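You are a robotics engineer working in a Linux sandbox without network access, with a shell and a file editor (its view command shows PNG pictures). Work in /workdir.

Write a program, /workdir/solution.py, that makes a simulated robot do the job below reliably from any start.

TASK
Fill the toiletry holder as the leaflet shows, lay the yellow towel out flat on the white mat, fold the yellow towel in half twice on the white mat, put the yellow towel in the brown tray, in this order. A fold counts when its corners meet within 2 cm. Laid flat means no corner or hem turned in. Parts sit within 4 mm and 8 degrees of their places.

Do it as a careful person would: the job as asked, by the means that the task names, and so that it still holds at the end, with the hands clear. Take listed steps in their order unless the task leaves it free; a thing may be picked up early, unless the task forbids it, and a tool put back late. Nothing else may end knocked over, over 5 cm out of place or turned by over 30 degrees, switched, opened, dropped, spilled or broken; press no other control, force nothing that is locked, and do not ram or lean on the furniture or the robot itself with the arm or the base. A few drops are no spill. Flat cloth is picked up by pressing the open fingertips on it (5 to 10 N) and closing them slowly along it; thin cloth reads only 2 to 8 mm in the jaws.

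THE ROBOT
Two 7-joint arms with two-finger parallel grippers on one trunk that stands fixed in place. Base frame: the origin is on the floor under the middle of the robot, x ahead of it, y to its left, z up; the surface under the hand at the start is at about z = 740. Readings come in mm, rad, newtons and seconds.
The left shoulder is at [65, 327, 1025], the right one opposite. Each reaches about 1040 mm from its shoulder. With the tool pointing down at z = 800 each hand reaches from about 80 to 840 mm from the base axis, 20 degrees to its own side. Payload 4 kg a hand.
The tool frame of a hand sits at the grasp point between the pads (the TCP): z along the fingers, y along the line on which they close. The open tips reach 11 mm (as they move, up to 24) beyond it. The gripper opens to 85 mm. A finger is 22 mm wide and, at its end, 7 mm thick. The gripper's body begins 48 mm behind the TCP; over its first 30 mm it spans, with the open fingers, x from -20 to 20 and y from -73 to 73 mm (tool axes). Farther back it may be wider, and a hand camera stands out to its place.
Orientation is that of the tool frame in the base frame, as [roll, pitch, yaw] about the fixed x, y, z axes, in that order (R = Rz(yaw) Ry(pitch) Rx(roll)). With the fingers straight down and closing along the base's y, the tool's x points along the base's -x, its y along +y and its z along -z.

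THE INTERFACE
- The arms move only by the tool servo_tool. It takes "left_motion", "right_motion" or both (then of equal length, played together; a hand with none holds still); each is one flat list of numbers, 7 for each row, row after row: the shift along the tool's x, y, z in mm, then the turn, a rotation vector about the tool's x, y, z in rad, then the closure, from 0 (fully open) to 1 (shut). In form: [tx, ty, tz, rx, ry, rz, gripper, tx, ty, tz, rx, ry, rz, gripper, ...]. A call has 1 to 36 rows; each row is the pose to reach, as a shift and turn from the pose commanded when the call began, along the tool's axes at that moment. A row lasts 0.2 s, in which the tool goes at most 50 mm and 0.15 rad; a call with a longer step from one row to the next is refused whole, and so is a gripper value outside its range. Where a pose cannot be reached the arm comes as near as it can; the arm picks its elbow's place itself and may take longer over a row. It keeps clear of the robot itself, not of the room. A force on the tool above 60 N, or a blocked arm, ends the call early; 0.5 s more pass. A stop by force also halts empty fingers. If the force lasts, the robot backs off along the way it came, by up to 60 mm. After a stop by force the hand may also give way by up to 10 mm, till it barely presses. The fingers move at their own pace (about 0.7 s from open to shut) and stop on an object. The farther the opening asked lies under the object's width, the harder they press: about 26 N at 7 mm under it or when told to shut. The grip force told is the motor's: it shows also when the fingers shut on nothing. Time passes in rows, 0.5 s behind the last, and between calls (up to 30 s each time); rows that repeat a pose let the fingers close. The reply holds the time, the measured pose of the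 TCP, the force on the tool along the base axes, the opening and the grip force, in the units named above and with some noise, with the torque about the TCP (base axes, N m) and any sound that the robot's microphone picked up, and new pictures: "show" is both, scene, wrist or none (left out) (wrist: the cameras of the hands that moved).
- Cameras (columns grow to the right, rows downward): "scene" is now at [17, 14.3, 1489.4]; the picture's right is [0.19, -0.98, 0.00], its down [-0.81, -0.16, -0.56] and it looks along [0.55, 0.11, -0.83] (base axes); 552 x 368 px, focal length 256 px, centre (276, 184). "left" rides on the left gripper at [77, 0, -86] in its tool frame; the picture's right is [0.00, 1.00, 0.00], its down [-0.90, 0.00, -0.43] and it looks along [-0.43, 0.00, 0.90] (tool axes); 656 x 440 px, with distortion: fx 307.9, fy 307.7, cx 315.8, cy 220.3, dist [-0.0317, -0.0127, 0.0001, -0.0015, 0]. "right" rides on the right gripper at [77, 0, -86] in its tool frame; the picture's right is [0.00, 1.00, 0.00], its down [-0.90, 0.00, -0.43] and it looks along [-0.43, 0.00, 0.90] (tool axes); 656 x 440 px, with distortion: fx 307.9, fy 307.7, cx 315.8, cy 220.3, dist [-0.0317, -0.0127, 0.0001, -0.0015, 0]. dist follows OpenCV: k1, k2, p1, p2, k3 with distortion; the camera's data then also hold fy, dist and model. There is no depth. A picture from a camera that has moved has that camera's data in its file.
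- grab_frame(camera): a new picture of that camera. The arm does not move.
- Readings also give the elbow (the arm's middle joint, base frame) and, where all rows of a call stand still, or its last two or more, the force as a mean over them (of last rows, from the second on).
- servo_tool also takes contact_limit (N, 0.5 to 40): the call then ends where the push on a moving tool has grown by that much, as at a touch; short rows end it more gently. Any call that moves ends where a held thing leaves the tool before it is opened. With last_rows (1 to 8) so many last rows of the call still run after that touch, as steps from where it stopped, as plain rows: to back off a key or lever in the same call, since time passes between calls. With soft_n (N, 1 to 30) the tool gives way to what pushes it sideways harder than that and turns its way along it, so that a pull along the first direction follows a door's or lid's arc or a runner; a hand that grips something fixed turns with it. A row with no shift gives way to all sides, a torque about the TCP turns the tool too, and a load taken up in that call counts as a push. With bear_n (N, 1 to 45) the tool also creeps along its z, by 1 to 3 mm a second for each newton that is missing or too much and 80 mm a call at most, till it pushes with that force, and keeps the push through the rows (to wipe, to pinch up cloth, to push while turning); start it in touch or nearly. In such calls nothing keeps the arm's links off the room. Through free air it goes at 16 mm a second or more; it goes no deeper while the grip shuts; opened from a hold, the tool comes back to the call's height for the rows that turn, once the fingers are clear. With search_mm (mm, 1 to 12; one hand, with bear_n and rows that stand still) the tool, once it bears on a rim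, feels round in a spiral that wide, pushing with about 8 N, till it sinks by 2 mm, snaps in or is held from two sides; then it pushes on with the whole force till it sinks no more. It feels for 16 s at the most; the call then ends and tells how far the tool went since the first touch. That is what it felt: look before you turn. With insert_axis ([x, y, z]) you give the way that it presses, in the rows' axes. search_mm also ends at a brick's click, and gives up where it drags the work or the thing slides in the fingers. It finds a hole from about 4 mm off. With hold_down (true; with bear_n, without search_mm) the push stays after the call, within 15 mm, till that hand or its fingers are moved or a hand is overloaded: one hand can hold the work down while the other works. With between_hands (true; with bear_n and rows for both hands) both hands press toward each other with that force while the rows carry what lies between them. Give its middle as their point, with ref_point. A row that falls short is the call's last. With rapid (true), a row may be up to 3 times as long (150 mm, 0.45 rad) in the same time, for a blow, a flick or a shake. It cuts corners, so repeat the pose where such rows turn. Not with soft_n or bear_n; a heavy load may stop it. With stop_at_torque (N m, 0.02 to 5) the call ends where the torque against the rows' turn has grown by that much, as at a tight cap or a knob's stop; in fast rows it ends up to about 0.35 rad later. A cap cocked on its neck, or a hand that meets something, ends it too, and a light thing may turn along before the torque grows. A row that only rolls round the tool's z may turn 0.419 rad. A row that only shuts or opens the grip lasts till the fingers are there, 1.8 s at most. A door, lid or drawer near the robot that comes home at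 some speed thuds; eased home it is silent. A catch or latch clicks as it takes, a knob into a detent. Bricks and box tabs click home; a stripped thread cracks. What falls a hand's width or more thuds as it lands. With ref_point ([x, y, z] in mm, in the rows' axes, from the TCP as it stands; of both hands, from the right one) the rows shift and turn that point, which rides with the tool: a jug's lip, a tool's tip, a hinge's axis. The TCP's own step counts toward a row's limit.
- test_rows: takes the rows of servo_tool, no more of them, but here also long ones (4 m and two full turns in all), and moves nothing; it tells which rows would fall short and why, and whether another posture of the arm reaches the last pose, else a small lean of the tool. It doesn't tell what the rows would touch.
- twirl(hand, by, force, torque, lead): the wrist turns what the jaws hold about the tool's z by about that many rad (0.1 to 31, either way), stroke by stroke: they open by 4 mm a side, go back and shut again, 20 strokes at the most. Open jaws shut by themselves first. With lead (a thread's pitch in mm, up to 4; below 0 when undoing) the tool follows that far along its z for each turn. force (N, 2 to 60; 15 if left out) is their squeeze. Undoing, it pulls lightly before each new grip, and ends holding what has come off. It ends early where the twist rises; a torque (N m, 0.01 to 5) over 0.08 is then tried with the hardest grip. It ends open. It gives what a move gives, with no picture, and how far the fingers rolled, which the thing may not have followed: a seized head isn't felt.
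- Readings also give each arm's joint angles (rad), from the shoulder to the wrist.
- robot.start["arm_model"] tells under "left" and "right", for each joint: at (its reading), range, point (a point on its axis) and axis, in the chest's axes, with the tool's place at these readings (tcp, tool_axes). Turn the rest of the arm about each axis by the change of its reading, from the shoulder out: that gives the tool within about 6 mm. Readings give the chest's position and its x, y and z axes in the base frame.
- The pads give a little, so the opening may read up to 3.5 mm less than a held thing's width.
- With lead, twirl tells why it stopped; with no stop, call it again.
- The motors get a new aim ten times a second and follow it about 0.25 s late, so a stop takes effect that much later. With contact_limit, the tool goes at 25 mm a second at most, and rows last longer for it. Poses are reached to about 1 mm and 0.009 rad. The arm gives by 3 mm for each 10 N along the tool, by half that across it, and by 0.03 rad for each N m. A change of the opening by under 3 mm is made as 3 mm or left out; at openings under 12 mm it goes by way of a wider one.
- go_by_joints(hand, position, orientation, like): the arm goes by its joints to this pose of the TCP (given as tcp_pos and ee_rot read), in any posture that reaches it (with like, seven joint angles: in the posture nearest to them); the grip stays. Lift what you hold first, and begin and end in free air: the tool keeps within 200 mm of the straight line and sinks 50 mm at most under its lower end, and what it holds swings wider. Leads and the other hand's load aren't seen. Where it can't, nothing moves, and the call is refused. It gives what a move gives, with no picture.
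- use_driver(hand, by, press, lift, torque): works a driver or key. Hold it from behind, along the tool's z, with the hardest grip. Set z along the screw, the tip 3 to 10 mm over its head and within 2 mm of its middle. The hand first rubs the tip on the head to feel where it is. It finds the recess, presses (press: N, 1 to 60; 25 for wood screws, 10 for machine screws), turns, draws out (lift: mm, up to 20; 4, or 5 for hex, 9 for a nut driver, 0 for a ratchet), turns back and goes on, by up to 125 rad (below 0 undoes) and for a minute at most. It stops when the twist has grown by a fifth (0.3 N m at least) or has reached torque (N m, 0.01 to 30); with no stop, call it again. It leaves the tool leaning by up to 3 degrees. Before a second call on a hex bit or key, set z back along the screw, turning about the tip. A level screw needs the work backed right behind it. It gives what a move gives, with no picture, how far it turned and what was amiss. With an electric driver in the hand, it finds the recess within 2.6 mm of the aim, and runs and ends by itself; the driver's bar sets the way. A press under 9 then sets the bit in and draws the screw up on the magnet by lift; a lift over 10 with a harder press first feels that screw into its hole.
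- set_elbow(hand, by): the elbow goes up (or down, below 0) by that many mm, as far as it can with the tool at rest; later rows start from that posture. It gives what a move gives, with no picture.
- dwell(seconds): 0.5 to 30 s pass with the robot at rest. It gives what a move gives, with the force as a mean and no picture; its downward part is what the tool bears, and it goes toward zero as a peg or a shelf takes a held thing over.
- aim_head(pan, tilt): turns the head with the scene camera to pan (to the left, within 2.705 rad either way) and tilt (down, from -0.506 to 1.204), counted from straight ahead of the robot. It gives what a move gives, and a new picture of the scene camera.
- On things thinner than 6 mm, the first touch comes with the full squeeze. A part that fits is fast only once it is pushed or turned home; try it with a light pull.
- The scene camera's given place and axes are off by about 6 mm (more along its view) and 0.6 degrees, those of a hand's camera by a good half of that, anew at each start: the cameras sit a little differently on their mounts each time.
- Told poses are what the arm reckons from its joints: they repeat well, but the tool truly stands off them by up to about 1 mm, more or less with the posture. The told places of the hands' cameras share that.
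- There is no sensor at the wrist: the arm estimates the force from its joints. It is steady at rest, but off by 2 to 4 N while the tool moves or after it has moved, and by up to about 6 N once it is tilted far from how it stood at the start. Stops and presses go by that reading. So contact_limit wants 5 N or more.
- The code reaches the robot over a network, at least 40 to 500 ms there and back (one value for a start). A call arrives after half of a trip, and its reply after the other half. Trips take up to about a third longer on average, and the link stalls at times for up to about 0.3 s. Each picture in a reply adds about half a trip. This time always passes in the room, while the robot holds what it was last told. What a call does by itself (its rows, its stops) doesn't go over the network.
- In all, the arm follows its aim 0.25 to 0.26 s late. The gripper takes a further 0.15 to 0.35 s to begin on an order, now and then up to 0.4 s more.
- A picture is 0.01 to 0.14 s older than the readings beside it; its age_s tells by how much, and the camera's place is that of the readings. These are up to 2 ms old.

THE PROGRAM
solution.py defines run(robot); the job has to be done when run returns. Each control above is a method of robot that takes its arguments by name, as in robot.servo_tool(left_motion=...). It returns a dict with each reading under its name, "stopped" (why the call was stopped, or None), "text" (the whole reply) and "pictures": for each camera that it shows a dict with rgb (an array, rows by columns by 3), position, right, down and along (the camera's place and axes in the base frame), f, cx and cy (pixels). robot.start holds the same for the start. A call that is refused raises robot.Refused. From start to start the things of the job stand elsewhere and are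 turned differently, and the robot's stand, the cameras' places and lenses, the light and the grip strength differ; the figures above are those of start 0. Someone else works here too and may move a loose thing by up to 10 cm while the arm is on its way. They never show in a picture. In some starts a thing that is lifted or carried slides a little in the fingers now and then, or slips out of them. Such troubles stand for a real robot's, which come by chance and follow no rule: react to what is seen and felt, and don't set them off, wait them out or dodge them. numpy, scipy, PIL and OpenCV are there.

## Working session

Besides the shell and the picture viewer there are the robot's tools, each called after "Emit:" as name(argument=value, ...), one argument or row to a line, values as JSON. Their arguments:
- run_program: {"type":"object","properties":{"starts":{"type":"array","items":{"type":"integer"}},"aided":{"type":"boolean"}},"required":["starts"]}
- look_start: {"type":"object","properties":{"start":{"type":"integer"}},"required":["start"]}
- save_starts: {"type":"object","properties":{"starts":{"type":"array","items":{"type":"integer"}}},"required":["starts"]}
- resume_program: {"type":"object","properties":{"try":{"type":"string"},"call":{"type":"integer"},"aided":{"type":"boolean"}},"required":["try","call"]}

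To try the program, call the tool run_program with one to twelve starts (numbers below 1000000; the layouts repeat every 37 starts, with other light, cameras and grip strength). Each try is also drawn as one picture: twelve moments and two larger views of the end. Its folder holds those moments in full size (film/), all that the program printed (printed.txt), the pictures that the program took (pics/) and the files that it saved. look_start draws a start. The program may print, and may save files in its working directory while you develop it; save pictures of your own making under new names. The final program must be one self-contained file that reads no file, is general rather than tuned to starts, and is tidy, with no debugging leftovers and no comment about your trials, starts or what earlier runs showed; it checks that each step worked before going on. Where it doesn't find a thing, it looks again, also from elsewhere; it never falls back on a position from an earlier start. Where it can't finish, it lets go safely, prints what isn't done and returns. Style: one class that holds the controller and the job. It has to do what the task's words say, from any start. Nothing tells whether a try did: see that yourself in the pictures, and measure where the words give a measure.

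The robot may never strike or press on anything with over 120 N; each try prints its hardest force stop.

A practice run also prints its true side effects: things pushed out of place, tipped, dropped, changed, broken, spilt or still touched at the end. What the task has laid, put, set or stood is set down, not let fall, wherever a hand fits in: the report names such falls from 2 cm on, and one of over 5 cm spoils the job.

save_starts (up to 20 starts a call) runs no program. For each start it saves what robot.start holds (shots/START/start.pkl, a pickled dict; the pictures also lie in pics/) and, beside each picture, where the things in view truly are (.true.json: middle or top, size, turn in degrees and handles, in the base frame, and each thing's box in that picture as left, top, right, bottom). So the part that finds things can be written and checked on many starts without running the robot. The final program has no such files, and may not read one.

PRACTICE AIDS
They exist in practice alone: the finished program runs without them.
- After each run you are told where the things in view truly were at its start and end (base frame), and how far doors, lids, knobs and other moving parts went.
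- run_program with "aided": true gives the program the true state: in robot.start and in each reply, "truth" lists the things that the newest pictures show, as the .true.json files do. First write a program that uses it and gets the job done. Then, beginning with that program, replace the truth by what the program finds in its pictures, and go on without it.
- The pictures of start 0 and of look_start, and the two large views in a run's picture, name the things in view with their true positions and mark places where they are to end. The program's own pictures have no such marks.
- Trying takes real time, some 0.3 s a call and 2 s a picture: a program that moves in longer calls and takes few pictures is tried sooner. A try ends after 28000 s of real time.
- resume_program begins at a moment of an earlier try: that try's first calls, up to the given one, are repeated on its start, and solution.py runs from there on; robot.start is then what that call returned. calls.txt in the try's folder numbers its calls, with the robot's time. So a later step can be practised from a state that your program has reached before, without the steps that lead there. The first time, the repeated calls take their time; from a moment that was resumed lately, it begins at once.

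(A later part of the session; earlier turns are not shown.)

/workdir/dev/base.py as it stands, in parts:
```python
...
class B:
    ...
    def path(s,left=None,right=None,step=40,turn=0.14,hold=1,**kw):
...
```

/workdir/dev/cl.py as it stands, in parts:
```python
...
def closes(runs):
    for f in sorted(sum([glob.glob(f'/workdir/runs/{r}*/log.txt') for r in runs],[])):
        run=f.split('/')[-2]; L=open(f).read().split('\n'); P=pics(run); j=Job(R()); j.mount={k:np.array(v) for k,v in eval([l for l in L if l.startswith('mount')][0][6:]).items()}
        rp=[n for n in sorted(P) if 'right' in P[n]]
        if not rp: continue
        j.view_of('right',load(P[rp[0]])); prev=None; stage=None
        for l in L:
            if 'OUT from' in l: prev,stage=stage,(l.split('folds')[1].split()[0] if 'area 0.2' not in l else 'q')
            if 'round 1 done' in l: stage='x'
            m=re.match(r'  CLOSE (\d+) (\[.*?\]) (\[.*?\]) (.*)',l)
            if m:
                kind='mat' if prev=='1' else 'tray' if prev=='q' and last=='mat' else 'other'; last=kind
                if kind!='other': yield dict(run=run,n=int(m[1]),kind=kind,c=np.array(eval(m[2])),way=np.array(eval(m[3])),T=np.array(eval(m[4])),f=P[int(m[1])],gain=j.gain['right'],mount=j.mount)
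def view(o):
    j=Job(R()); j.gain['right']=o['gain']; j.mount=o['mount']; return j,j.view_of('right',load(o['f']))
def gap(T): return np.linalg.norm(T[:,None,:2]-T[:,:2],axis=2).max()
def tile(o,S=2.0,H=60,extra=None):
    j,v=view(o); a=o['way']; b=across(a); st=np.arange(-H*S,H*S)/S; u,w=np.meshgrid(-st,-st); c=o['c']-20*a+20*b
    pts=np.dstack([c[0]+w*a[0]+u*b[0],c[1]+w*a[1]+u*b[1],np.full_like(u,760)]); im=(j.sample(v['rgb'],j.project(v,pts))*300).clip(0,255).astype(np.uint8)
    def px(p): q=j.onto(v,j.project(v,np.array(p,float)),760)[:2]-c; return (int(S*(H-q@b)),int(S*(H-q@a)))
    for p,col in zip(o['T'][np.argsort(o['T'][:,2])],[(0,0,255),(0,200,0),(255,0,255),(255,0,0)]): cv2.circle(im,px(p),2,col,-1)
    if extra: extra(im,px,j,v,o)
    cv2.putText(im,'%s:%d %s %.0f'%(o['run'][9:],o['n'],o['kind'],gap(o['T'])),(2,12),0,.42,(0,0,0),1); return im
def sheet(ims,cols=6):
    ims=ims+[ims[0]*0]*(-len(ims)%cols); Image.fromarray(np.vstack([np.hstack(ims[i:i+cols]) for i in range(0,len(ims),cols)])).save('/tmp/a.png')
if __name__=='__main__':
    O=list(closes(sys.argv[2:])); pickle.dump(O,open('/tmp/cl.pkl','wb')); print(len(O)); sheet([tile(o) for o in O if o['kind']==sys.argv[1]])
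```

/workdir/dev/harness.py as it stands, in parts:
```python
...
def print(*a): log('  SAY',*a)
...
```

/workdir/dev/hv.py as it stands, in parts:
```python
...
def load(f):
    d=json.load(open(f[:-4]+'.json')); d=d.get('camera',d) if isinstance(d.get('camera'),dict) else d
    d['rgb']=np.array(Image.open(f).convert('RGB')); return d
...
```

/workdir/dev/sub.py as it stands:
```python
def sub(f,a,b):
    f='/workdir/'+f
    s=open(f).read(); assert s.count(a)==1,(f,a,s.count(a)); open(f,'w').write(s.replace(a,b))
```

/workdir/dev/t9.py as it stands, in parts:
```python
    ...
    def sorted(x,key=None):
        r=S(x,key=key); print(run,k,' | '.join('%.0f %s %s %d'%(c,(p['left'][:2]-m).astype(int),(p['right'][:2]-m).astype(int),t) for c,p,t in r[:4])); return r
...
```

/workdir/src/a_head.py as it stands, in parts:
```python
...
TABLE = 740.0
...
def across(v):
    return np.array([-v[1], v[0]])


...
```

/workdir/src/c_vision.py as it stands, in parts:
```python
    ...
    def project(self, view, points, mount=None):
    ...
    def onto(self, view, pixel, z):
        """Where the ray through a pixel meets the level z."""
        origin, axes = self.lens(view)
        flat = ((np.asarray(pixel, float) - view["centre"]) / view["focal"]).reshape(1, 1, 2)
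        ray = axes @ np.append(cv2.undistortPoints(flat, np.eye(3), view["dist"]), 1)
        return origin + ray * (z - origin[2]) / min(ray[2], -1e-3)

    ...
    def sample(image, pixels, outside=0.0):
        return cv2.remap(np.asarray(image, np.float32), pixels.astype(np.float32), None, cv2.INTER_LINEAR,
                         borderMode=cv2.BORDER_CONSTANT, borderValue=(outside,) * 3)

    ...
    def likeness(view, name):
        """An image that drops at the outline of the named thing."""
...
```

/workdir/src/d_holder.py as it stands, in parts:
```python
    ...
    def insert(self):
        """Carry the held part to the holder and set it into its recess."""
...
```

```bash
cd /workdir && python3 dev/f1.py 2 080 | cut -c1-170;  python3 dev/f1.py 1 080 | cut -c1-170; python3 dev/f2.py 080 | awk '$3!="" {print}' | cut -c1-200 | awk '!s[$1]++'
```

```text
55 rot   1 Nb=0 near  16,  0 far  11,  2 seen  14,  7 seen-Ft   3,  4 slid   0, -3 => Ft  12,  1 Nt  14,  4 Nb   9,  5 z 25
57 rot  -1 Nb=1 near  15, -6 far  10,  6 seen  16, 12 seen-Ft   7,  5 slid   1, -1 => Ft   9,  4 Nt  14, -9 Nb   7,  4 z 26
58 rot  -1 Nb=1 near   9,-12 far  13,  3 seen  19,  8 seen-Ft   7,  3 slid  -1, -1 => Ft  11,  0 Nt   8,-15 Nb   8,  6 z 28
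61 rot   2 Nb=0 near  14, -1 far  13,  0 seen  19,  2 seen-Ft   5,  3 slid   4, -1 => Ft  13, -1 Nt  14,  0 Nb  11,  4 z 24
63 rot   0 Nb=1 near   7, -5 far   9,  5 seen  16, 13 seen-Ft   9,  8 slid   9,  2 => Ft   7,  1 Nt  19, -9 Nb  -2,  2 z 28
65 rot  -1 Nb=1 near  14, -5 far   4,  5 seen  11,  9 seen-Ft   6,  4 slid   3,  1 => Ft   6,  2 Nt  12, -9 Nb   6,  4 z 27
67 rot   0 Nb=0 near  16,  1 far  10,  0 seen  13,  3 seen-Ft   3,  3 slid   7, -2 => Ft   9,  0 Nt   9,  1 Nb   4,  2 z 24
68 rot  -2 Nb=1 near  11,  0 far   9,  5 seen  16, 11 seen-Ft   7,  5 slid   3,  1 => Ft   9,  4 Nt  16, -4 Nb  -2,  1 z 29
69 rot   0 Nb=1 near  16, -4 far   6,  4 seen  11,  9 seen-Ft   5,  4 slid   3, -1 => Ft   5,  3 Nt   8, -7 Nb   1,  0 z 26
71 rot   1 Nb=0 near  19, -1 far  10,  0 seen  14,  3 seen-Ft   5,  3 slid   2, -1 => Ft   9,  0 Nt  10, -1 Nb   7,  1 z 24
72 rot  -1 Nb=1 near  13, -7 far   9,  5 seen  17, 11 seen-Ft   8,  6 slid  -1, -2 => Ft   9,  2 Nt   9, -3 Nb  -3,  9 z 19
74 rot   0 Nb=0 near  11,  4 far   9,  0 seen  13,  4 seen-Ft   4,  5 slid   2, -1 => Ft   9, -1 Nt  11,  1 Nb   4, -5 z 23
55 rot   0 order [2, 3, 1, 0] | start  -1,292 seen   0, -1 slid  -3, -3 =>  11,  2 z7 | start   1,283 seen  -3, -1 slid  -2, -1 =>  16,  0 z16
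57 rot  -1 order [3, 0, 2, 1] | start  -7,290 seen   0, -1 slid  -2, -5 =>  10,  6 z13 | start  -6,284 seen  -3, -3 slid  -2,  0 =>  15, -6 z17
58 rot  -1 order [3, 0, 2, 1] | start  -6,290 seen   0, -3 slid  -2, -8 =>  13,  3 z13 | start -15,284 seen  -1, -2 slid   1, -2 =>   9,-12 z14
61 rot   1 order [2, 3, 1, 0] | start   5,291 seen   0, -2 slid  -1, -3 =>  13,  0 z6 | start   1,283 seen  -1, -2 slid   0, -2 =>  14, -1 z16
63 rot   1 order [3, 0, 2, 1] | start   9,279 seen   1, -2 slid   2, -3 =>   9,  5 z16 | start   4,291 seen  -2, -1 slid  -1,  2 =>   7, -5 z13
65 rot   0 order [3, 0, 2, 1] | start -10,291 seen   0, -1 slid  -1, -6 =>   4,  5 z14 | start  -6,280 seen  -2, -2 slid  -3,  3 =>  14, -5 z12
67 rot   0 order [2, 3, 1, 0] | start   1,292 seen   0,  0 slid  -2, -2 =>  10,  0 z8 | start   3,283 seen  -2, -2 slid   0, -3 =>  16,  1 z14
68 rot   0 order [3, 0, 2, 1] | start  -7,291 seen  -1, -2 slid  -3, -9 =>   9,  5 z13 | start  -6,285 seen  -1, -2 slid   0,  0 =>  11, -1 z16
69 rot   0 order [3, 0, 2, 1] | start  -7,290 seen   0,  0 slid   0, -2 =>   6,  4 z12 | start  -6,282 seen  -2, -1 slid  -3,  0 =>  16, -4 z15
71 rot   0 order [2, 3, 1, 0] | start  -3,292 seen   1, -2 slid  -1, -5 =>  10,  0 z8 | start   3,280 seen  -1, -2 slid   0, -5 =>  19,  0 z16
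72 rot  -1 order [3, 0, 2, 1] | start -10,291 seen   1, -1 slid   0, -8 =>   9,  5 z16 | start  -9,282 seen  -3, -2 slid   1, -2 =>  13, -7 z13
74 rot   0 order [2, 3, 1, 0] | start  -3,292 seen   0,  0 slid  -1, -2 =>   9,  0 z8 | start  -1,283 seen  -1,  0 slid  -2, -3 =>  11,  4 z16
55 182 Nb=0 w 7.2 | pre -12, -3   3,  6 | shut   2,  0   5, 14 | air  -1,  0   2, 14 | down   1,  0   4, 14 | half  -8,  2  14, 16 | end -5
57 192 Nb=1 w 6.8 | pre -13, -2   2,  2 | shut   1,  0   3, 11 | air  -2, -1   0, 10 | down   1,  0   2, 11 | half  -8,  1  12, 16 | end -7
58 208 Nb=1 w 4.8 | pre -14, -3  -4,  0 | shut   0,  0   4, 10 | air  -2, -1   1, 10 | down   1, -1   3, 10 | half -10,  1  -1,  6 | end 0
61 192 Nb=0 w 7.3 | pre -13, -3   1,  5 | shut   1, -1   4, 15 | air  -1,  0   3, 15 | down   1,  0   3, 15 | half  -8,  2  13, 17 | end -3
63 188 Nb=1 w 5.6 | pre -13, -3  -5,  4 | shut   3, -2   2, 18 | air  -2, -2   0, 18 | down   1, -2   0, 18 | half  -9,  2  11, 22 | end -21
65 225 Nb=1 w 7.2 | pre -15, -4  -1,  3 | shut   0, -2   4, 14 | air  -2, -2   1, 15 | down   1, -2   2, 14 | half  -8,  3  12, 19 | end -6
67 171 Nb=0 w 6.4 | pre -13, -3   3,  5 | shut   1, -1   3, 14 | air  -2, -1   2, 14 | down   2, -1   4, 14 | half  -8,  0  13, 16 | end -5
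68 264 Nb=1 w 4.3 | pre -12, -2  -2,  3 | shut   2, -2   4, 13 | air  -1, -1   1, 12 | down   2, -2   3, 13 | half -10, -2  13, 16 | end -18
69 207 Nb=1 w 5.9 | pre -13, -3   2,  2 | shut   1,  0   4, 11 | air  -1,  0   0, 11 | down   1,  0   2, 11 | half  -9,  0  14, 14 | end -7
71 171 Nb=0 w 6.5 | pre -13, -3   4,  4 | shut   1,  0   4, 14 | air  -1,  0   2, 13 | down   1,  0   3, 14 | half  -9,  0  13, 13 | end -3
72 187 Nb=1 w 3.8 | pre -11, -2   1,  3 | shut   2,  0   2, 10 | air  -1,  0   0, 10 | down   2,  0   1, 11 | half   1,  1  14, -1 | end -12
74 175 Nb=0 w 6.9 | pre -15, -4  -2,  6 | shut   0, -2   2, 19 | air  -1, -3   1, 19 | down   1, -2   1, 20 | half  -9,  0  13, 15 | end -7
```

```bash
cd /workdir && python3 - <<'EOF'
import sys; sys.path.insert(0,'dev')
from sub import sub
sub('dev/cl.py','''                kind='mat' if prev=='1' else 'tray' if prev=='q' and last=='mat' else 'other'; last=kind
''','''                kind='mat' if prev=='1' else 'tray' if prev=='q' and last=='mat' else 'other'; last=kind
                if tag: kind=tag
''')
sub('dev/cl.py','''            if 'round 1 done' in l''','''            if '  REL' in l: tag={'before':'mat','n0':'tray','n1':'mat2'}.get(l.split()[1],'tray2')
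            if 'round 1 done' in l''')
sub('dev/cl.py','prev=None; stage=None','prev=None; stage=None; tag=None')
EOF
python3 dev/cl.py mat 076 078 080; cat > /tmp/e.py <<'EOF'
import sys; sys.path.insert(0,'/workdir/dev')
from cl import *
O=pickle.load(open('/tmp/cl.pkl','rb'))
for kind in ('mat','tray','mat2','tray2'):
    r=[]
    for o in O:
        if o['kind']!=kind: continue
        T=o['T']; A=np.array([o['way'],-across(o['way'])]); d=(T[:,:2]-T[T[:,2].argmax(),:2])@A.T
        r.append((int(round(gap(T))),int(round(np.linalg.norm(d.clip(0),axis=1).max()))))
    print(kind,' '.join('%d/%d'%x for x in sorted(r)))
EOF
python3 /tmp/e.py
```

```text
118
mat 9/5 10/4 10/6 10/6 10/9 10/10 11/5 11/7 11/8 11/9 11/10 13/9 14/5 14/6 14/8 15/5 15/9 15/14 16/8 16/12 16/16 16/16 16/16 17/9 17/15 17/17 17/17 17/17 18/15 18/18 18/18 19/7 19/19 20/20 20/20 20/20 21/18 21/21 21/21 24/24 24/24 25/20 25/25 25/25 29/29 31/29 31/31
tray 9/4 9/9 10/5 11/9 11/11 12/10 12/11 12/12 13/13 15/12 15/14 15/15 16/5 16/16 17/5 17/17 20/5 21/10 21/21 21/21 21/21 24/20 26/26 27/7 28/6 28/28 30/30 31/31 34/34 36/34 37/36 40/16 55/6 75/10 116/25
mat2 12/9 12/12 12/12 14/9 14/14 16/8 18/14 18/18 22/19 22/20 23/23 29/19
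tray2 10/8 11/10 13/13 15/13 16/16 17/7 17/12 18/15 18/15 20/20 22/7 23/13 23/22 25/7 25/21 25/24 28/16 29/13 32/11 36/20 38/12 48/2 55/10 57/13
```

View /tmp/a.png

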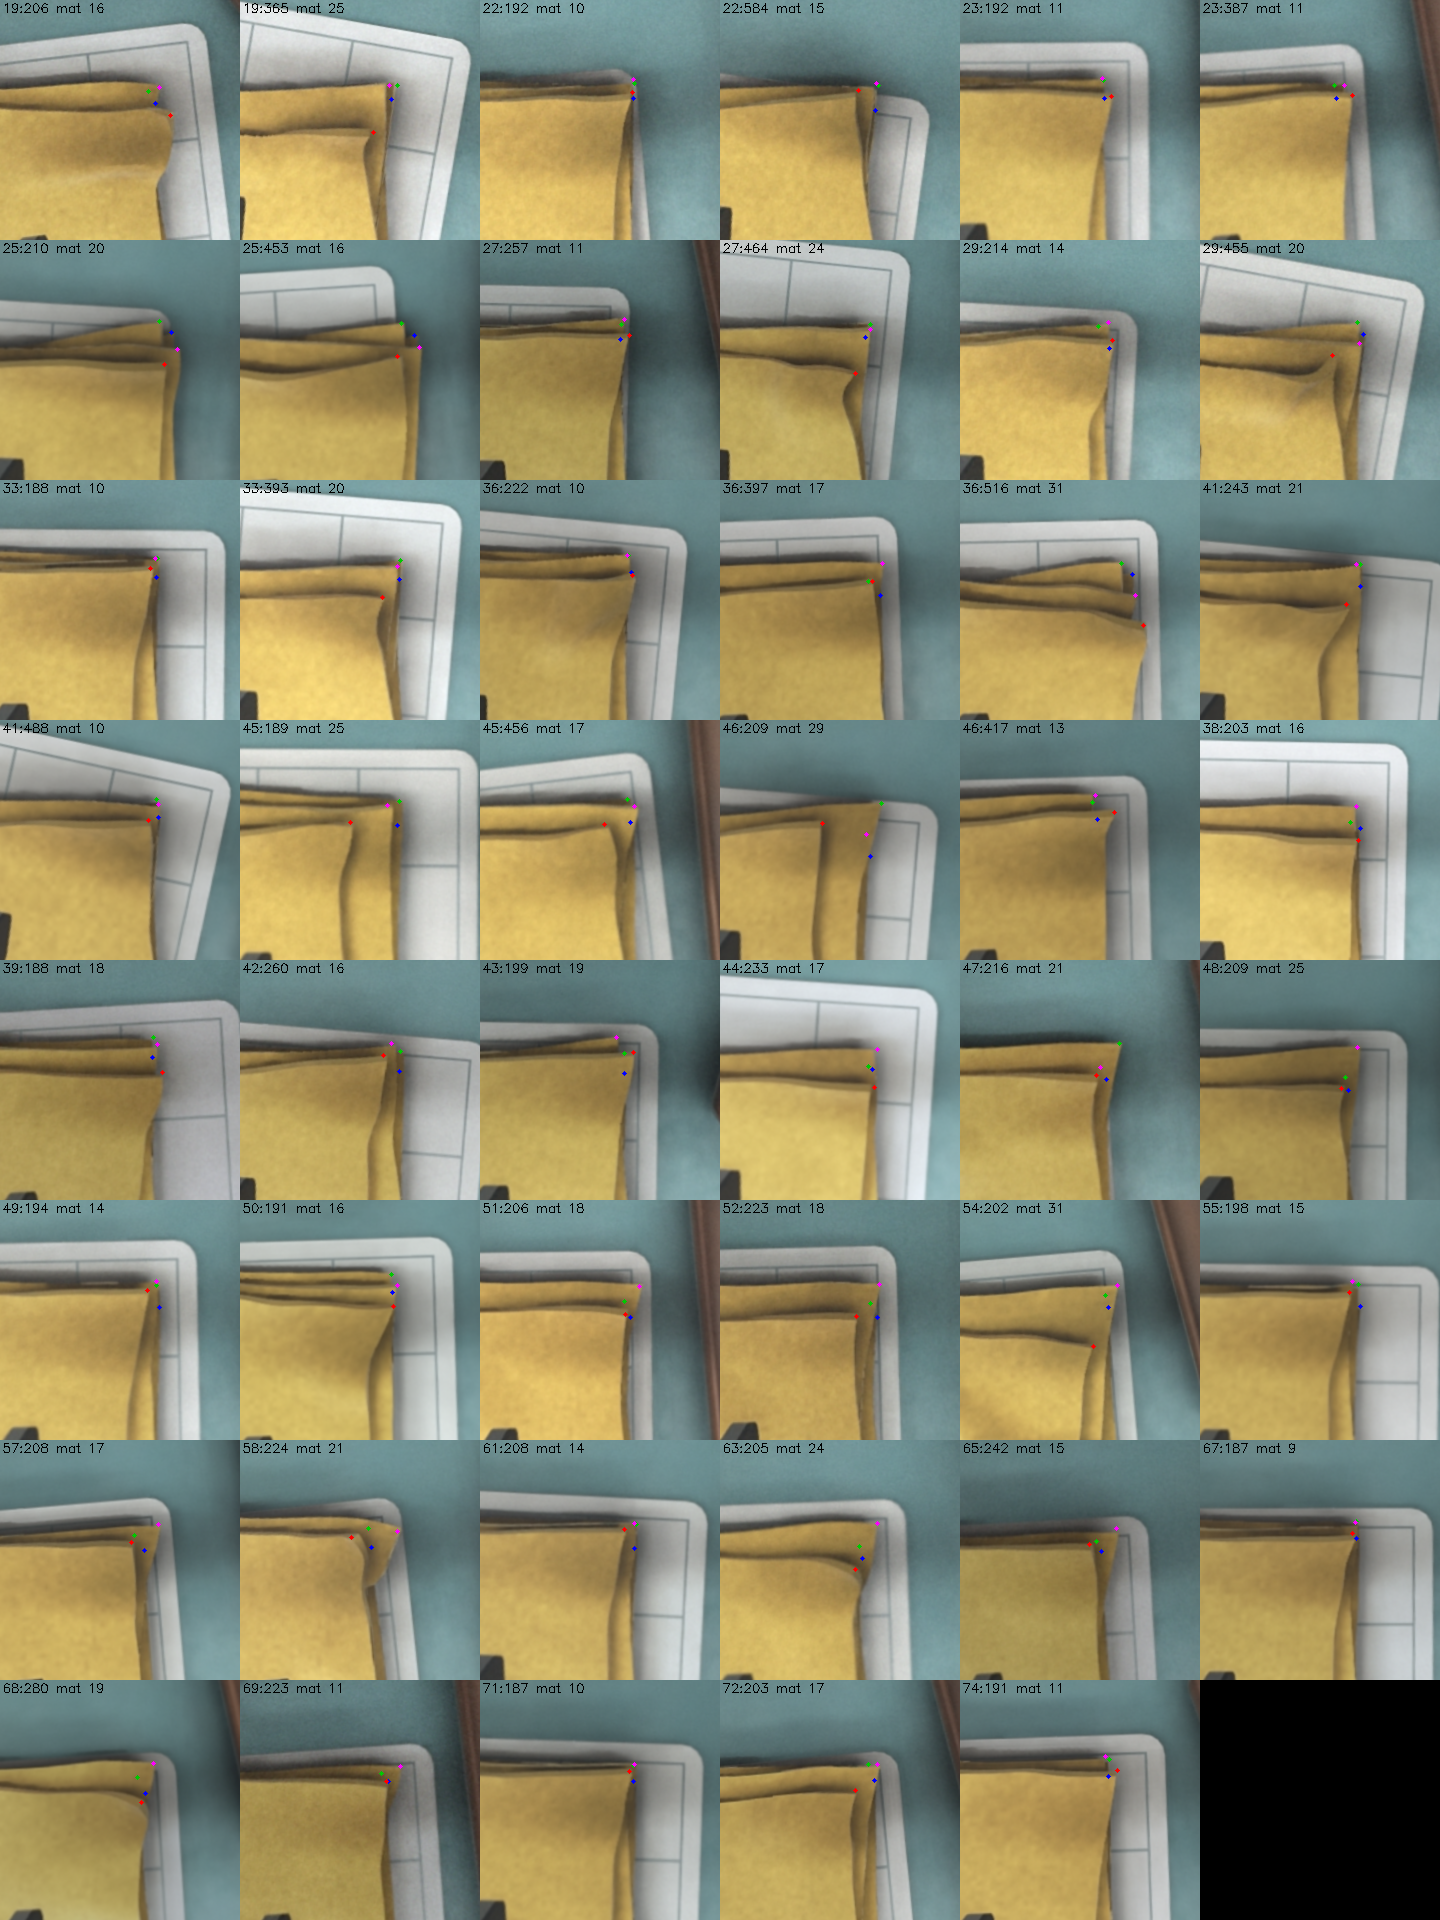

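```bash
cd /workdir && cat > /tmp/g.py <<'EOF'
import sys; sys.path.insert(0,'/workdir/dev')
from cl import *
O=pickle.load(open('/tmp/cl.pkl','rb'))
def measure(self,view,corner,way,N=30,cap=0.09,lam=0.018,floor=0.02):
    axes = np.array([way, -across(way)])
    steps = np.arange(-80, 20, 0.5)
    grid = corner + np.stack(np.meshgrid(steps, steps, indexing="ij"), -1) @ axes
    pixels = self.project(view, np.dstack([grid, np.full(grid.shape[:2], TABLE + 28)]))
    yellow = self.sample(self.likeness(view, "towel"), pixels)
    yellow /= np.median(yellow[60:100, 60:100])
    def hem(image):
        image = gaussian_filter1d(image, 2, axis=1)
        def drop(reach): return np.roll(image, reach, 0) - np.roll(image, -reach, 0)
        edge = np.clip((drop(2) - np.clip(np.roll(drop(2),5,0),0,None) - floor) / cap, 0, 1) * (np.roll(image, 3, 0) > 0.4)
        total = np.zeros_like(edge)
        for _ in range(N):
            total = edge + maximum_filter1d(np.roll(total, 2, 1), 3, axis=0)
        return total / N
    score = hem(yellow) + hem(yellow.T).T - lam * (steps[:, None] + steps)
    score[:70]=score[:,:70]=-9
    top = np.unravel_index(score.argmax(), score.shape)
    T=self.onto(view,pixels[top],TABLE+28)
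    beyond=pixels[top[0]-4:,top[1]-4:][yellow[top[0]-4:,top[1]-4:]>0.36]
    P=np.array([self.onto(view,p,TABLE+16) for p in beyond[::1]]) if len(beyond) else T[None]
    d=np.linalg.norm(((P-T)[:,:2]@axes.T).clip(0),axis=1)
    return d.max(),T,P[d.argmax()]
if __name__=='__main__':
    V=[view(o) for o in O]
    R=[]
    for o,(j,v) in zip(O,V):
        g,T,E=measure(j,v,o['c'],o['way']); o['res']=(g,T,E)
        t=o['T']; A=np.array([o['way'],-across(o['way'])]); top=t[t[:,2].argmax()]; d=(t[:,:2]-top[:2])@A.T; vis=np.linalg.norm(d.clip(0),axis=1).max()
        R.append((o['kind'],gap(t),vis,g,*((T-top)[:2]@A.T)))
    for kind in ('mat','tray','mat2','tray2'):
        print(kind,' '.join('%.0f/%.0f/%.0f'%r[1:4] for r in sorted(R) if r[0]==kind))
    X=np.array([r[1:] for r in R]); print('err',np.percentile(X[:,2]-X[:,1],[2,10,50,90,98]).round(1),'T',np.percentile(X[:,3:],[2,10,50,90,98],axis=0).T.round(1))
    def ex(im,px,j,v,o):
        g,T,E=o['res']; cv2.circle(im,px(T),5,(255,255,255),1); cv2.circle(im,px(E),5,(0,0,0),1); cv2.putText(im,'%.0f'%g,(2,28),0,.45,(255,255,255),1)
    bad=np.argsort(-abs(X[:,2]-X[:,1]))[:18]; sheet([tile(O[i],extra=ex) for i in bad])
EOF
python3 /tmp/g.py
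```

```text
mat 9/5/8 10/9/42 10/4/5 10/6/7 10/6/8 10/10/11 11/10/13 11/9/9 11/7/3 11/5/3 11/8/10 13/9/41 14/5/7 14/6/8 14/8/10 15/5/7 15/14/16 15/9/10 16/12/40 16/8/10 16/16/18 16/16/19 16/16/18 17/17/18 17/15/17 17/17/19 17/17/21 17/9/12 18/15/18 18/18/21 18/18/16 19/19/19 19/7/2 20/20/31 20/20/24 20/20/21 21/18/20 21/21/31 21/21/19 24/24/24 24/24/26 25/20/23 25/25/26 25/25/27 29/29/32 31/29/2 31/31/33
tray 9/4/33 9/9/38 10/5/39 11/9/11 11/11/10 12/11/37 12/10/13 12/12/45 13/13/15 15/12/70 15/15/17 15/14/17 16/16/17 16/5/6 17/5/6 17/17/44 20/5/37 21/21/21 21/10/1 21/21/53 21/21/56 24/20/3 26/26/27 27/7/37 28/6/71 28/28/59 30/30/33 31/31/34 34/34/71 36/34/24 37/36/62 40/16/57 55/6/32 75/10/71 116/25/47
mat2 12/12/15 12/9/10 12/12/15 14/14/17 14/9/11 16/8/9 18/18/20 18/14/10 22/19/19 22/20/13 23/23/22 29/19/2
tray2 10/8/21 11/10/46 13/13/28 15/13/59 16/16/46 17/12/11 17/7/7 18/15/41 18/15/83 20/20/51 22/7/74 23/13/32 23/22/35 25/21/15 25/7/36 25/24/26 28/16/64 29/13/18 32/11/33 36/20/31 38/12/41 48/2/28 55/10/24 57/13/43
err [-14.3  -1.6   2.6  33.1  63. ] T [[-42.7 -10.8  -2.5  -0.5   0.6]
 [-13.8  -5.   -2.   -0.6   0.7]]
```

View /tmp/a.png

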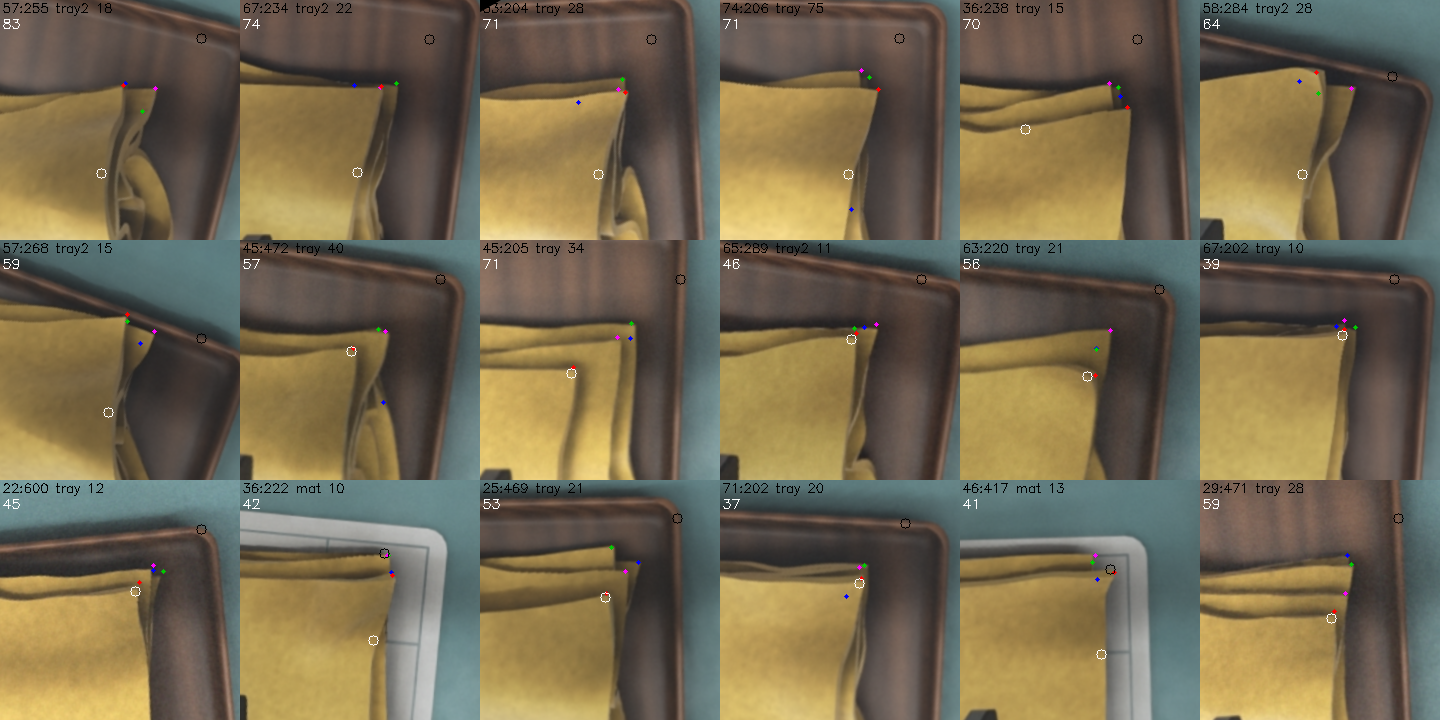

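```bash
cd /workdir; wc -l src/*.py; ls dev | head -80; cat src/h_tray.py; cat src/z_run.py
```

```text
  114 src/a_head.py
  164 src/b_motion.py
  284 src/c_vision.py
  405 src/d_holder.py
   87 src/e_sight.py
  163 src/f_cloth.py
   49 src/g_fold.py
   59 src/h_tray.py
   85 src/z_run.py
 1410 total
a.png
b.png
base.py
bg.py
cam.py
cl.py
col.py
col2.py
col3.py
crop.py
e1.py
e2.py
e3.py
e4.py
f1.py
f2.py
fl.py
ftr.py
gaps.py
grips.py
harness.py
hc.py
hc2.py
hc3.py
hc4.py
hg.py
hv.py
hv2.py
hv3.py
hv4.py
hv5.py
last.sh
leaf.py
lg.sh
m0.png
m12.png
m24.png
m36.png
mk.sh
mont.py
off.py
ort.py
outs.py
p.sh
pic.py
res.py
s2.sh
slides.py
smoke.py
spr.py
st.py
sub.py
sum.sh
sv.py
t1.py
t2.py
t3.py
t4.py
t5.py
t6.py
t7.py
t8.py
t9.py
tt.py
ttr.py
tv.py
tv2.py
tv3.py
tv4.py
u.sh
v.py
x_all.py
x_c.py
x_f.py
x_g.py
x_k.py
x_n.py
x_p.py
x_r.py
x_t.py

    # ---------------------------------------------------------------- putting the towel away

    def view_tray(self):
        """Look at the tray from high above, following it if it has been moved."""
        mat = self.seen["mat"]["place"]
        elsewhere = [mat + offset for offset in ((150, -330, 0), (-50, -450, 0), (200, -600, 0), (200, -50, 0))]
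        self.make_room("right")
        for _ in range(7):
            if "tray" not in self.seen and not elsewhere:
                break
            near = self.seen.pop("tray")["place"] if "tray" in self.seen else elsewhere.pop(0)
            self.travel("right", self.vantage("right", near, 1200))
            tray = self.find(self.look("right"), "tray", near, 260)
            if tray:
                self.seen["tray"] = tray
                if np.linalg.norm(tray["place"][:2] - near[:2]) < 60:
                    return
        raise Setback("the tray is not to be seen")

    def put_in_tray(self, outline):
        """Pinch the folded towel up through all its layers near its open end, and lay it in the tray, crease first."""
        def stage(s, z, lean, opening=0.0):
            point = middle + s * way - 18 * across(way)
            return {"right": np.array([*point, TABLE + z, bearing(way) - 90, *(lean * way), opening])}

        middle, (way, _), (length, _) = self.box(outline)
        self.make_room("right")
        self.pinch(stage(length / 2 - 60, 14, 0, 68), outline, way, ridge=16)
        if self.width("right") < 12:
            raise Setback("not all layers of the towel are in the fingers")
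        self.haul([stage(42, 125, 0)], step=20)
        for _ in range(4):
            middle, way = self.seen["tray"]["place"][:2], heading(wrap(bearing(self.seen["tray"]["turn"][:, 0]), 90))
            self.haul([stage(0, 125, 15)], step=18)
            tray = self.fit([self.look("right")], "tray", self.seen["tray"], (4, 4, 0.1, 0.05, 0.05, 2))
            if tray["support"] > 0.4:
                break
            self.view_tray()
        # The lean keeps the loose hems off the floor while the crease end is drawn out.
        self.haul([stage(*place) for place in ((-48, 92, 42), (-46, 70, 42), (-6, 48, 42), (36, 45, 42), (28, 32, 25), (24, 19, 0))],
                  step=14)
        self.work_jaws({"right": [16, *np.linspace(16, 78, 13), 78, 78]}, 0.8 * way, sink=8)
        self.carry([{"right": self.changed(self.pose("right"), z=900)}], step=20)
        self.towel = middle

    def bring_to_mat(self, outline):
        """Pinch up an untidy towel in its middle and set it down on the mat."""
        def stage(point, z, opening=0.0):
            return {"right": np.array([*point, TABLE + z, -90, 0, 0, opening])}

        places = (outline[::20, None] + outline[::20]).reshape(-1, 2) / 2
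        middle = max(places, key=lambda place: cv2.pointPolygonTest(outline.astype(np.float32), tuple(place), True))
        goal = self.towel_place() + [0, -40]
        self.make_room("right")
        self.pinch(stage(middle, 8, 60), outline)
        self.haul([stage(middle, 270), stage(goal + [60, 0], 270), stage(goal, 60), stage(goal, 30)], step=25)
        self.carry([stage(goal, 30, 80)] * 3 + [stage(goal, 160, 80)])
        self.towel = goal

    # ---------------------------------------------------------------- the job

    def folds(self, outline):
        """How many neat folds an outline shows, or None if the towel lies untidily."""
        corners, (length, width) = self.corners(outline), self.box(outline)[2]
        hems = np.linalg.norm(corners - np.roll(corners, 1, 0), axis=1)
        if self.area(outline) > 0.92 * TOWEL ** 2 and hems.min() > TOWEL - 20:
            return 0 if (self.tips(outline)[1] < 14).sum() == 4 else None
        if self.area(outline) > 0.85 * length * width and hems.min() > TOWEL / 2 - 15 and width < TOWEL / 2 + 16:
            if abs(length - TOWEL - 5) < 18:
                return 1
            if abs(length - TOWEL / 2 - 5) < 15:
                return 2
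        return None

    def lies_on(self, points, name, size):
        thing = self.seen[name]
        return (abs((points - thing["place"][:2]) @ thing["turn"][:2, :2]) < np.array(size[:2]) / 2).all()

    def is_put_away(self, outline):
        """Whether the towel lies in the tray and is still folded."""
        sides = self.box(outline)[2]
        return (self.lies_on(outline, "tray", np.add(TRAY_SIZE, 6)) and sides.max() < TOWEL / 2 + 28
                and self.area(outline) > max(0.2 * TOWEL ** 2, 0.8 * sides.prod()))

    def tend_towel(self):
        """Spread, fold and put away the towel, judging after each step what it needs next."""
        self.view_tray()
        self.calibrate("right", "tray")
        reached, setbacks, laid_in_tray = None, 0, False
        for _ in range(30):
            try:
                outline = self.view_towel()
                if laid_in_tray and not self.is_put_away(outline):
                    self.view_tray()
                if laid_in_tray and self.is_put_away(outline):
                    return
                folds, laid_in_tray = self.folds(outline), False
                in_order = folds == 0 or (None not in (folds, reached) and folds <= reached + 1)
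                in_place = folds == reached == 2 or self.lies_on(outline, "mat", np.add(MAT_SIZE, 30))
                reached = folds if in_order and in_place and setbacks < 3 else None
                if reached == 2:
                    self.put_in_tray(outline)
                    laid_in_tray = True
                elif reached is not None:
                    self.fold(outline, reached + 1)
                elif setbacks % 4 == 3 or self.lies_on(outline.mean(0), "tray", TRAY_SIZE):
                    self.bring_to_mat(outline)
                else:
                    self.spread(outline)
                setbacks = 0
            except Setback as setback:
                print(f"Trying again: {setback}.")
                setbacks += 1
                self.let_go()
        raise Setback("the towel does not come right")

    def withdraw(self):
        """Set down whatever the hands still hold, and park them."""
        for step in (self.free_left_hand if self.held else self.let_go,
                     lambda: self.make_room("left"), lambda: self.make_room("right")):
            try:
                step()
            except (Setback, self.robot.Refused) as trouble:
                print(f"The hands may not be clear: {trouble}.")

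    def run(self):
        steps = [("finding the things", self.survey), ("filling the holder", self.fill_holder),
                 ("making room for the towel", self.clear_mat),
                 ("spreading, folding and putting away the towel", self.tend_towel),
                 ("checking the holder once more", self.fill_holder)]
        try:
            while steps:
                steps[0][1]()
                steps.pop(0)
            print("Done.")
        except (Setback, self.robot.Refused) as trouble:
            print(f"Not done: {'; '.join(name for name, _ in steps)} ({trouble}).")
        finally:
            self.withdraw()


def run(robot):
    Job(robot).run()
```

```bash
cd /workdir; cat dev/x_k.py; cat /tmp/g.py; cat dev/mk.sh
```

```text
TRACE=['find','fit','take','insert','best_grip','is_seated','track_holder','set_down','can_carry']
TARGETS=("tray","mat","tray",None)
def TT(j): return np.array(j.robot.truth['yellow towel']['own_corners'])
def rel(j,o,tag):
    m,ax,sd=j.box(o); T=TT(j)[ORDER]; D=np.linalg.norm(T[:,None,:2]-T[:,:2],axis=2).max()
    log('  REL',tag,'box',sd.round().tolist(),((T[1:,:2]-T[0,:2])@ax.T).round().astype(int).tolist(),(T[:,2]-740).astype(int).tolist(),'max %.0f'%D)
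    c=j.corners(o)[1]; j.make_room('right'); j.travel('right',j.vantage('right',c,930),830); j.look('right')
    log('  CLOSE',j.robot.n,c.round(1).tolist(),ax[0].round(3).tolist(),TT(j).tolist())
PATHS={1:((-48,92,42),(-46,70,42),(-6,48,42),(36,45,42),(28,32,25),(24,19,0)),
       2:((-48,92,42),(-46,70,42),(-6,54,42),(22,52,42),(8,32,30),(2,22,5),(24,21,0),(24,19,0))}
def transfer(j,outline,target,k,path):
    def stage(s, z, lean, opening=0.0):
        point = middle + s * way - ASIDE * across(way)
        return {"right": np.array([*point, TABLE + z, bearing(way) - 90, *(lean * way), opening])}
    def say(tag):
        T=TT(j)[ORDER]; p=j.pose('right')
        log('  TRC',tag,'w%.0f z%.0f'%(j.width('right'),p[2]-740),p[4:6].round(),'F%.0f'%j.state['right_ft_force'][2],np.c_[(T[:,:2]-p[:2])@np.array([way,across(way)]).T,T[:,2]-740].round().astype(int).tolist())
    middle, (way, _), (length,_) = j.box(outline)
    j.make_room("right")
    j.pinch(stage(length/2-60, 14, 0, 68), outline, way, 16); say('pinch')
    if target:
        j.haul([stage(42, 125, 0)], step=20)
        if target=='tray': middle, way = j.seen["tray"]["place"][:2], heading(wrap(bearing(j.seen["tray"]["turn"][:, 0]), 90))
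        else: middle, way = j.seen['mat']['place'][:2]+[20,-70], heading(0)
        j.haul([stage(0, 125, 15)], step=18); say('hang')
        j.haul([stage(s+15*(k-0.8),z-3*(target=='mat'),l) for s,z,l in PATHS[path]], step=14); say('land')
    else:
        p=j.pose('right'); j.haul([{'right':j.changed(p,[*(-20*way),4])}],step=8); say('land')
    j.work_jaws({"right": [16, *np.linspace(16, 78, 13), 78, 78]}, k * way, sink=8); say('open')
    j.carry([{'right':j.changed(j.pose('right'),z=900)}],step=20); j.towel=middle
def experiment(j,o):
    global ORDER
    ORDER=np.argsort(TT(j)[:,2]); rel(j,o,'before'); i=int(np.abs(j.robot.start['right_tcp_pos']).sum()*10)
    j.lies_as_seen=lambda *a: True
    try:
        for n,target in enumerate(TARGETS):
            k=(-0.8,0.8,-0.8,-1)[n]; path=2
            if 'STATE' in globals(): k,path=(-0.8 if target else -1),2
            global ASIDE; ASIDE=(18,18,28,28)[n]
            transfer(j,o,target,k,path); o=j.view_towel(); rel(j,o,'n%d %s k%.1f p%d'%(n,target,k,path))
    except Setback as e: log('  SAY',e)
    raise Over
def main(j):
    cn=Job.corner_near
    def cn2(j,v,*a):
        r=cn(j,v,*a); log('  CORNER',v['camera'],r.round(1).tolist()); return r
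    Job.corner_near=cn2; Job.put_in_tray=experiment
    try: j.run()
    except Over: pass
import sys; sys.path.insert(0,'/workdir/dev')
from cl import *
O=pickle.load(open('/tmp/cl.pkl','rb'))
def measure(self,view,corner,way,N=30,cap=0.09,lam=0.018,floor=0.02):
    axes = np.array([way, -across(way)])
    steps = np.arange(-80, 20, 0.5)
    grid = corner + np.stack(np.meshgrid(steps, steps, indexing="ij"), -1) @ axes
    pixels = self.project(view, np.dstack([grid, np.full(grid.shape[:2], TABLE + 28)]))
    yellow = self.sample(self.likeness(view, "towel"), pixels)
    yellow /= np.median(yellow[60:100, 60:100])
    def hem(image):
        image = gaussian_filter1d(image, 2, axis=1)
        def drop(reach): return np.roll(image, reach, 0) - np.roll(image, -reach, 0)
        edge = np.clip((drop(2) - np.clip(np.roll(drop(2),5,0),0,None) - floor) / cap, 0, 1) * (np.roll(image, 3, 0) > 0.4)
        total = np.zeros_like(edge)
        for _ in range(N):
            total = edge + maximum_filter1d(np.roll(total, 2, 1), 3, axis=0)
        return total / N
    score = hem(yellow) + hem(yellow.T).T - lam * (steps[:, None] + steps)
    score[:70]=score[:,:70]=-9
    top = np.unravel_index(score.argmax(), score.shape)
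    T=self.onto(view,pixels[top],TABLE+28)
    beyond=pixels[top[0]-4:,top[1]-4:][yellow[top[0]-4:,top[1]-4:]>0.36]
    P=np.array([self.onto(view,p,TABLE+16) for p in beyond[::1]]) if len(beyond) else T[None]
    d=np.linalg.norm(((P-T)[:,:2]@axes.T).clip(0),axis=1)
    return d.max(),T,P[d.argmax()]
if __name__=='__main__':
    V=[view(o) for o in O]
    R=[]
    for o,(j,v) in zip(O,V):
        g,T,E=measure(j,v,o['c'],o['way']); o['res']=(g,T,E)
        t=o['T']; A=np.array([o['way'],-across(o['way'])]); top=t[t[:,2].argmax()]; d=(t[:,:2]-top[:2])@A.T; vis=np.linalg.norm(d.clip(0),axis=1).max()
        R.append((o['kind'],gap(t),vis,g,*((T-top)[:2]@A.T)))
    for kind in ('mat','tray','mat2','tray2'):
        print(kind,' '.join('%.0f/%.0f/%.0f'%r[1:4] for r in sorted(R) if r[0]==kind))
    X=np.array([r[1:] for r in R]); print('err',np.percentile(X[:,2]-X[:,1],[2,10,50,90,98]).round(1),'T',np.percentile(X[:,3:],[2,10,50,90,98],axis=0).T.round(1))
    def ex(im,px,j,v,o):
        g,T,E=o['res']; cv2.circle(im,px(T),5,(255,255,255),1); cv2.circle(im,px(E),5,(0,0,0),1); cv2.putText(im,'%.0f'%g,(2,28),0,.45,(255,255,255),1)
    bad=np.argsort(-abs(X[:,2]-X[:,1]))[:18]; sheet([tile(O[i],extra=ex) for i in bad])
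#!/bin/bash
# mk.sh [experiment file] : build solution.py ; without argument the clean program
cd /workdir
if [ -z "$1" ]; then cat src/*.py > solution.py; else cat src/*.py $1 dev/harness.py > solution.py; fi
python3 -m py_compile solution.py && wc -l solution.py
python3 dev/smoke.py
```

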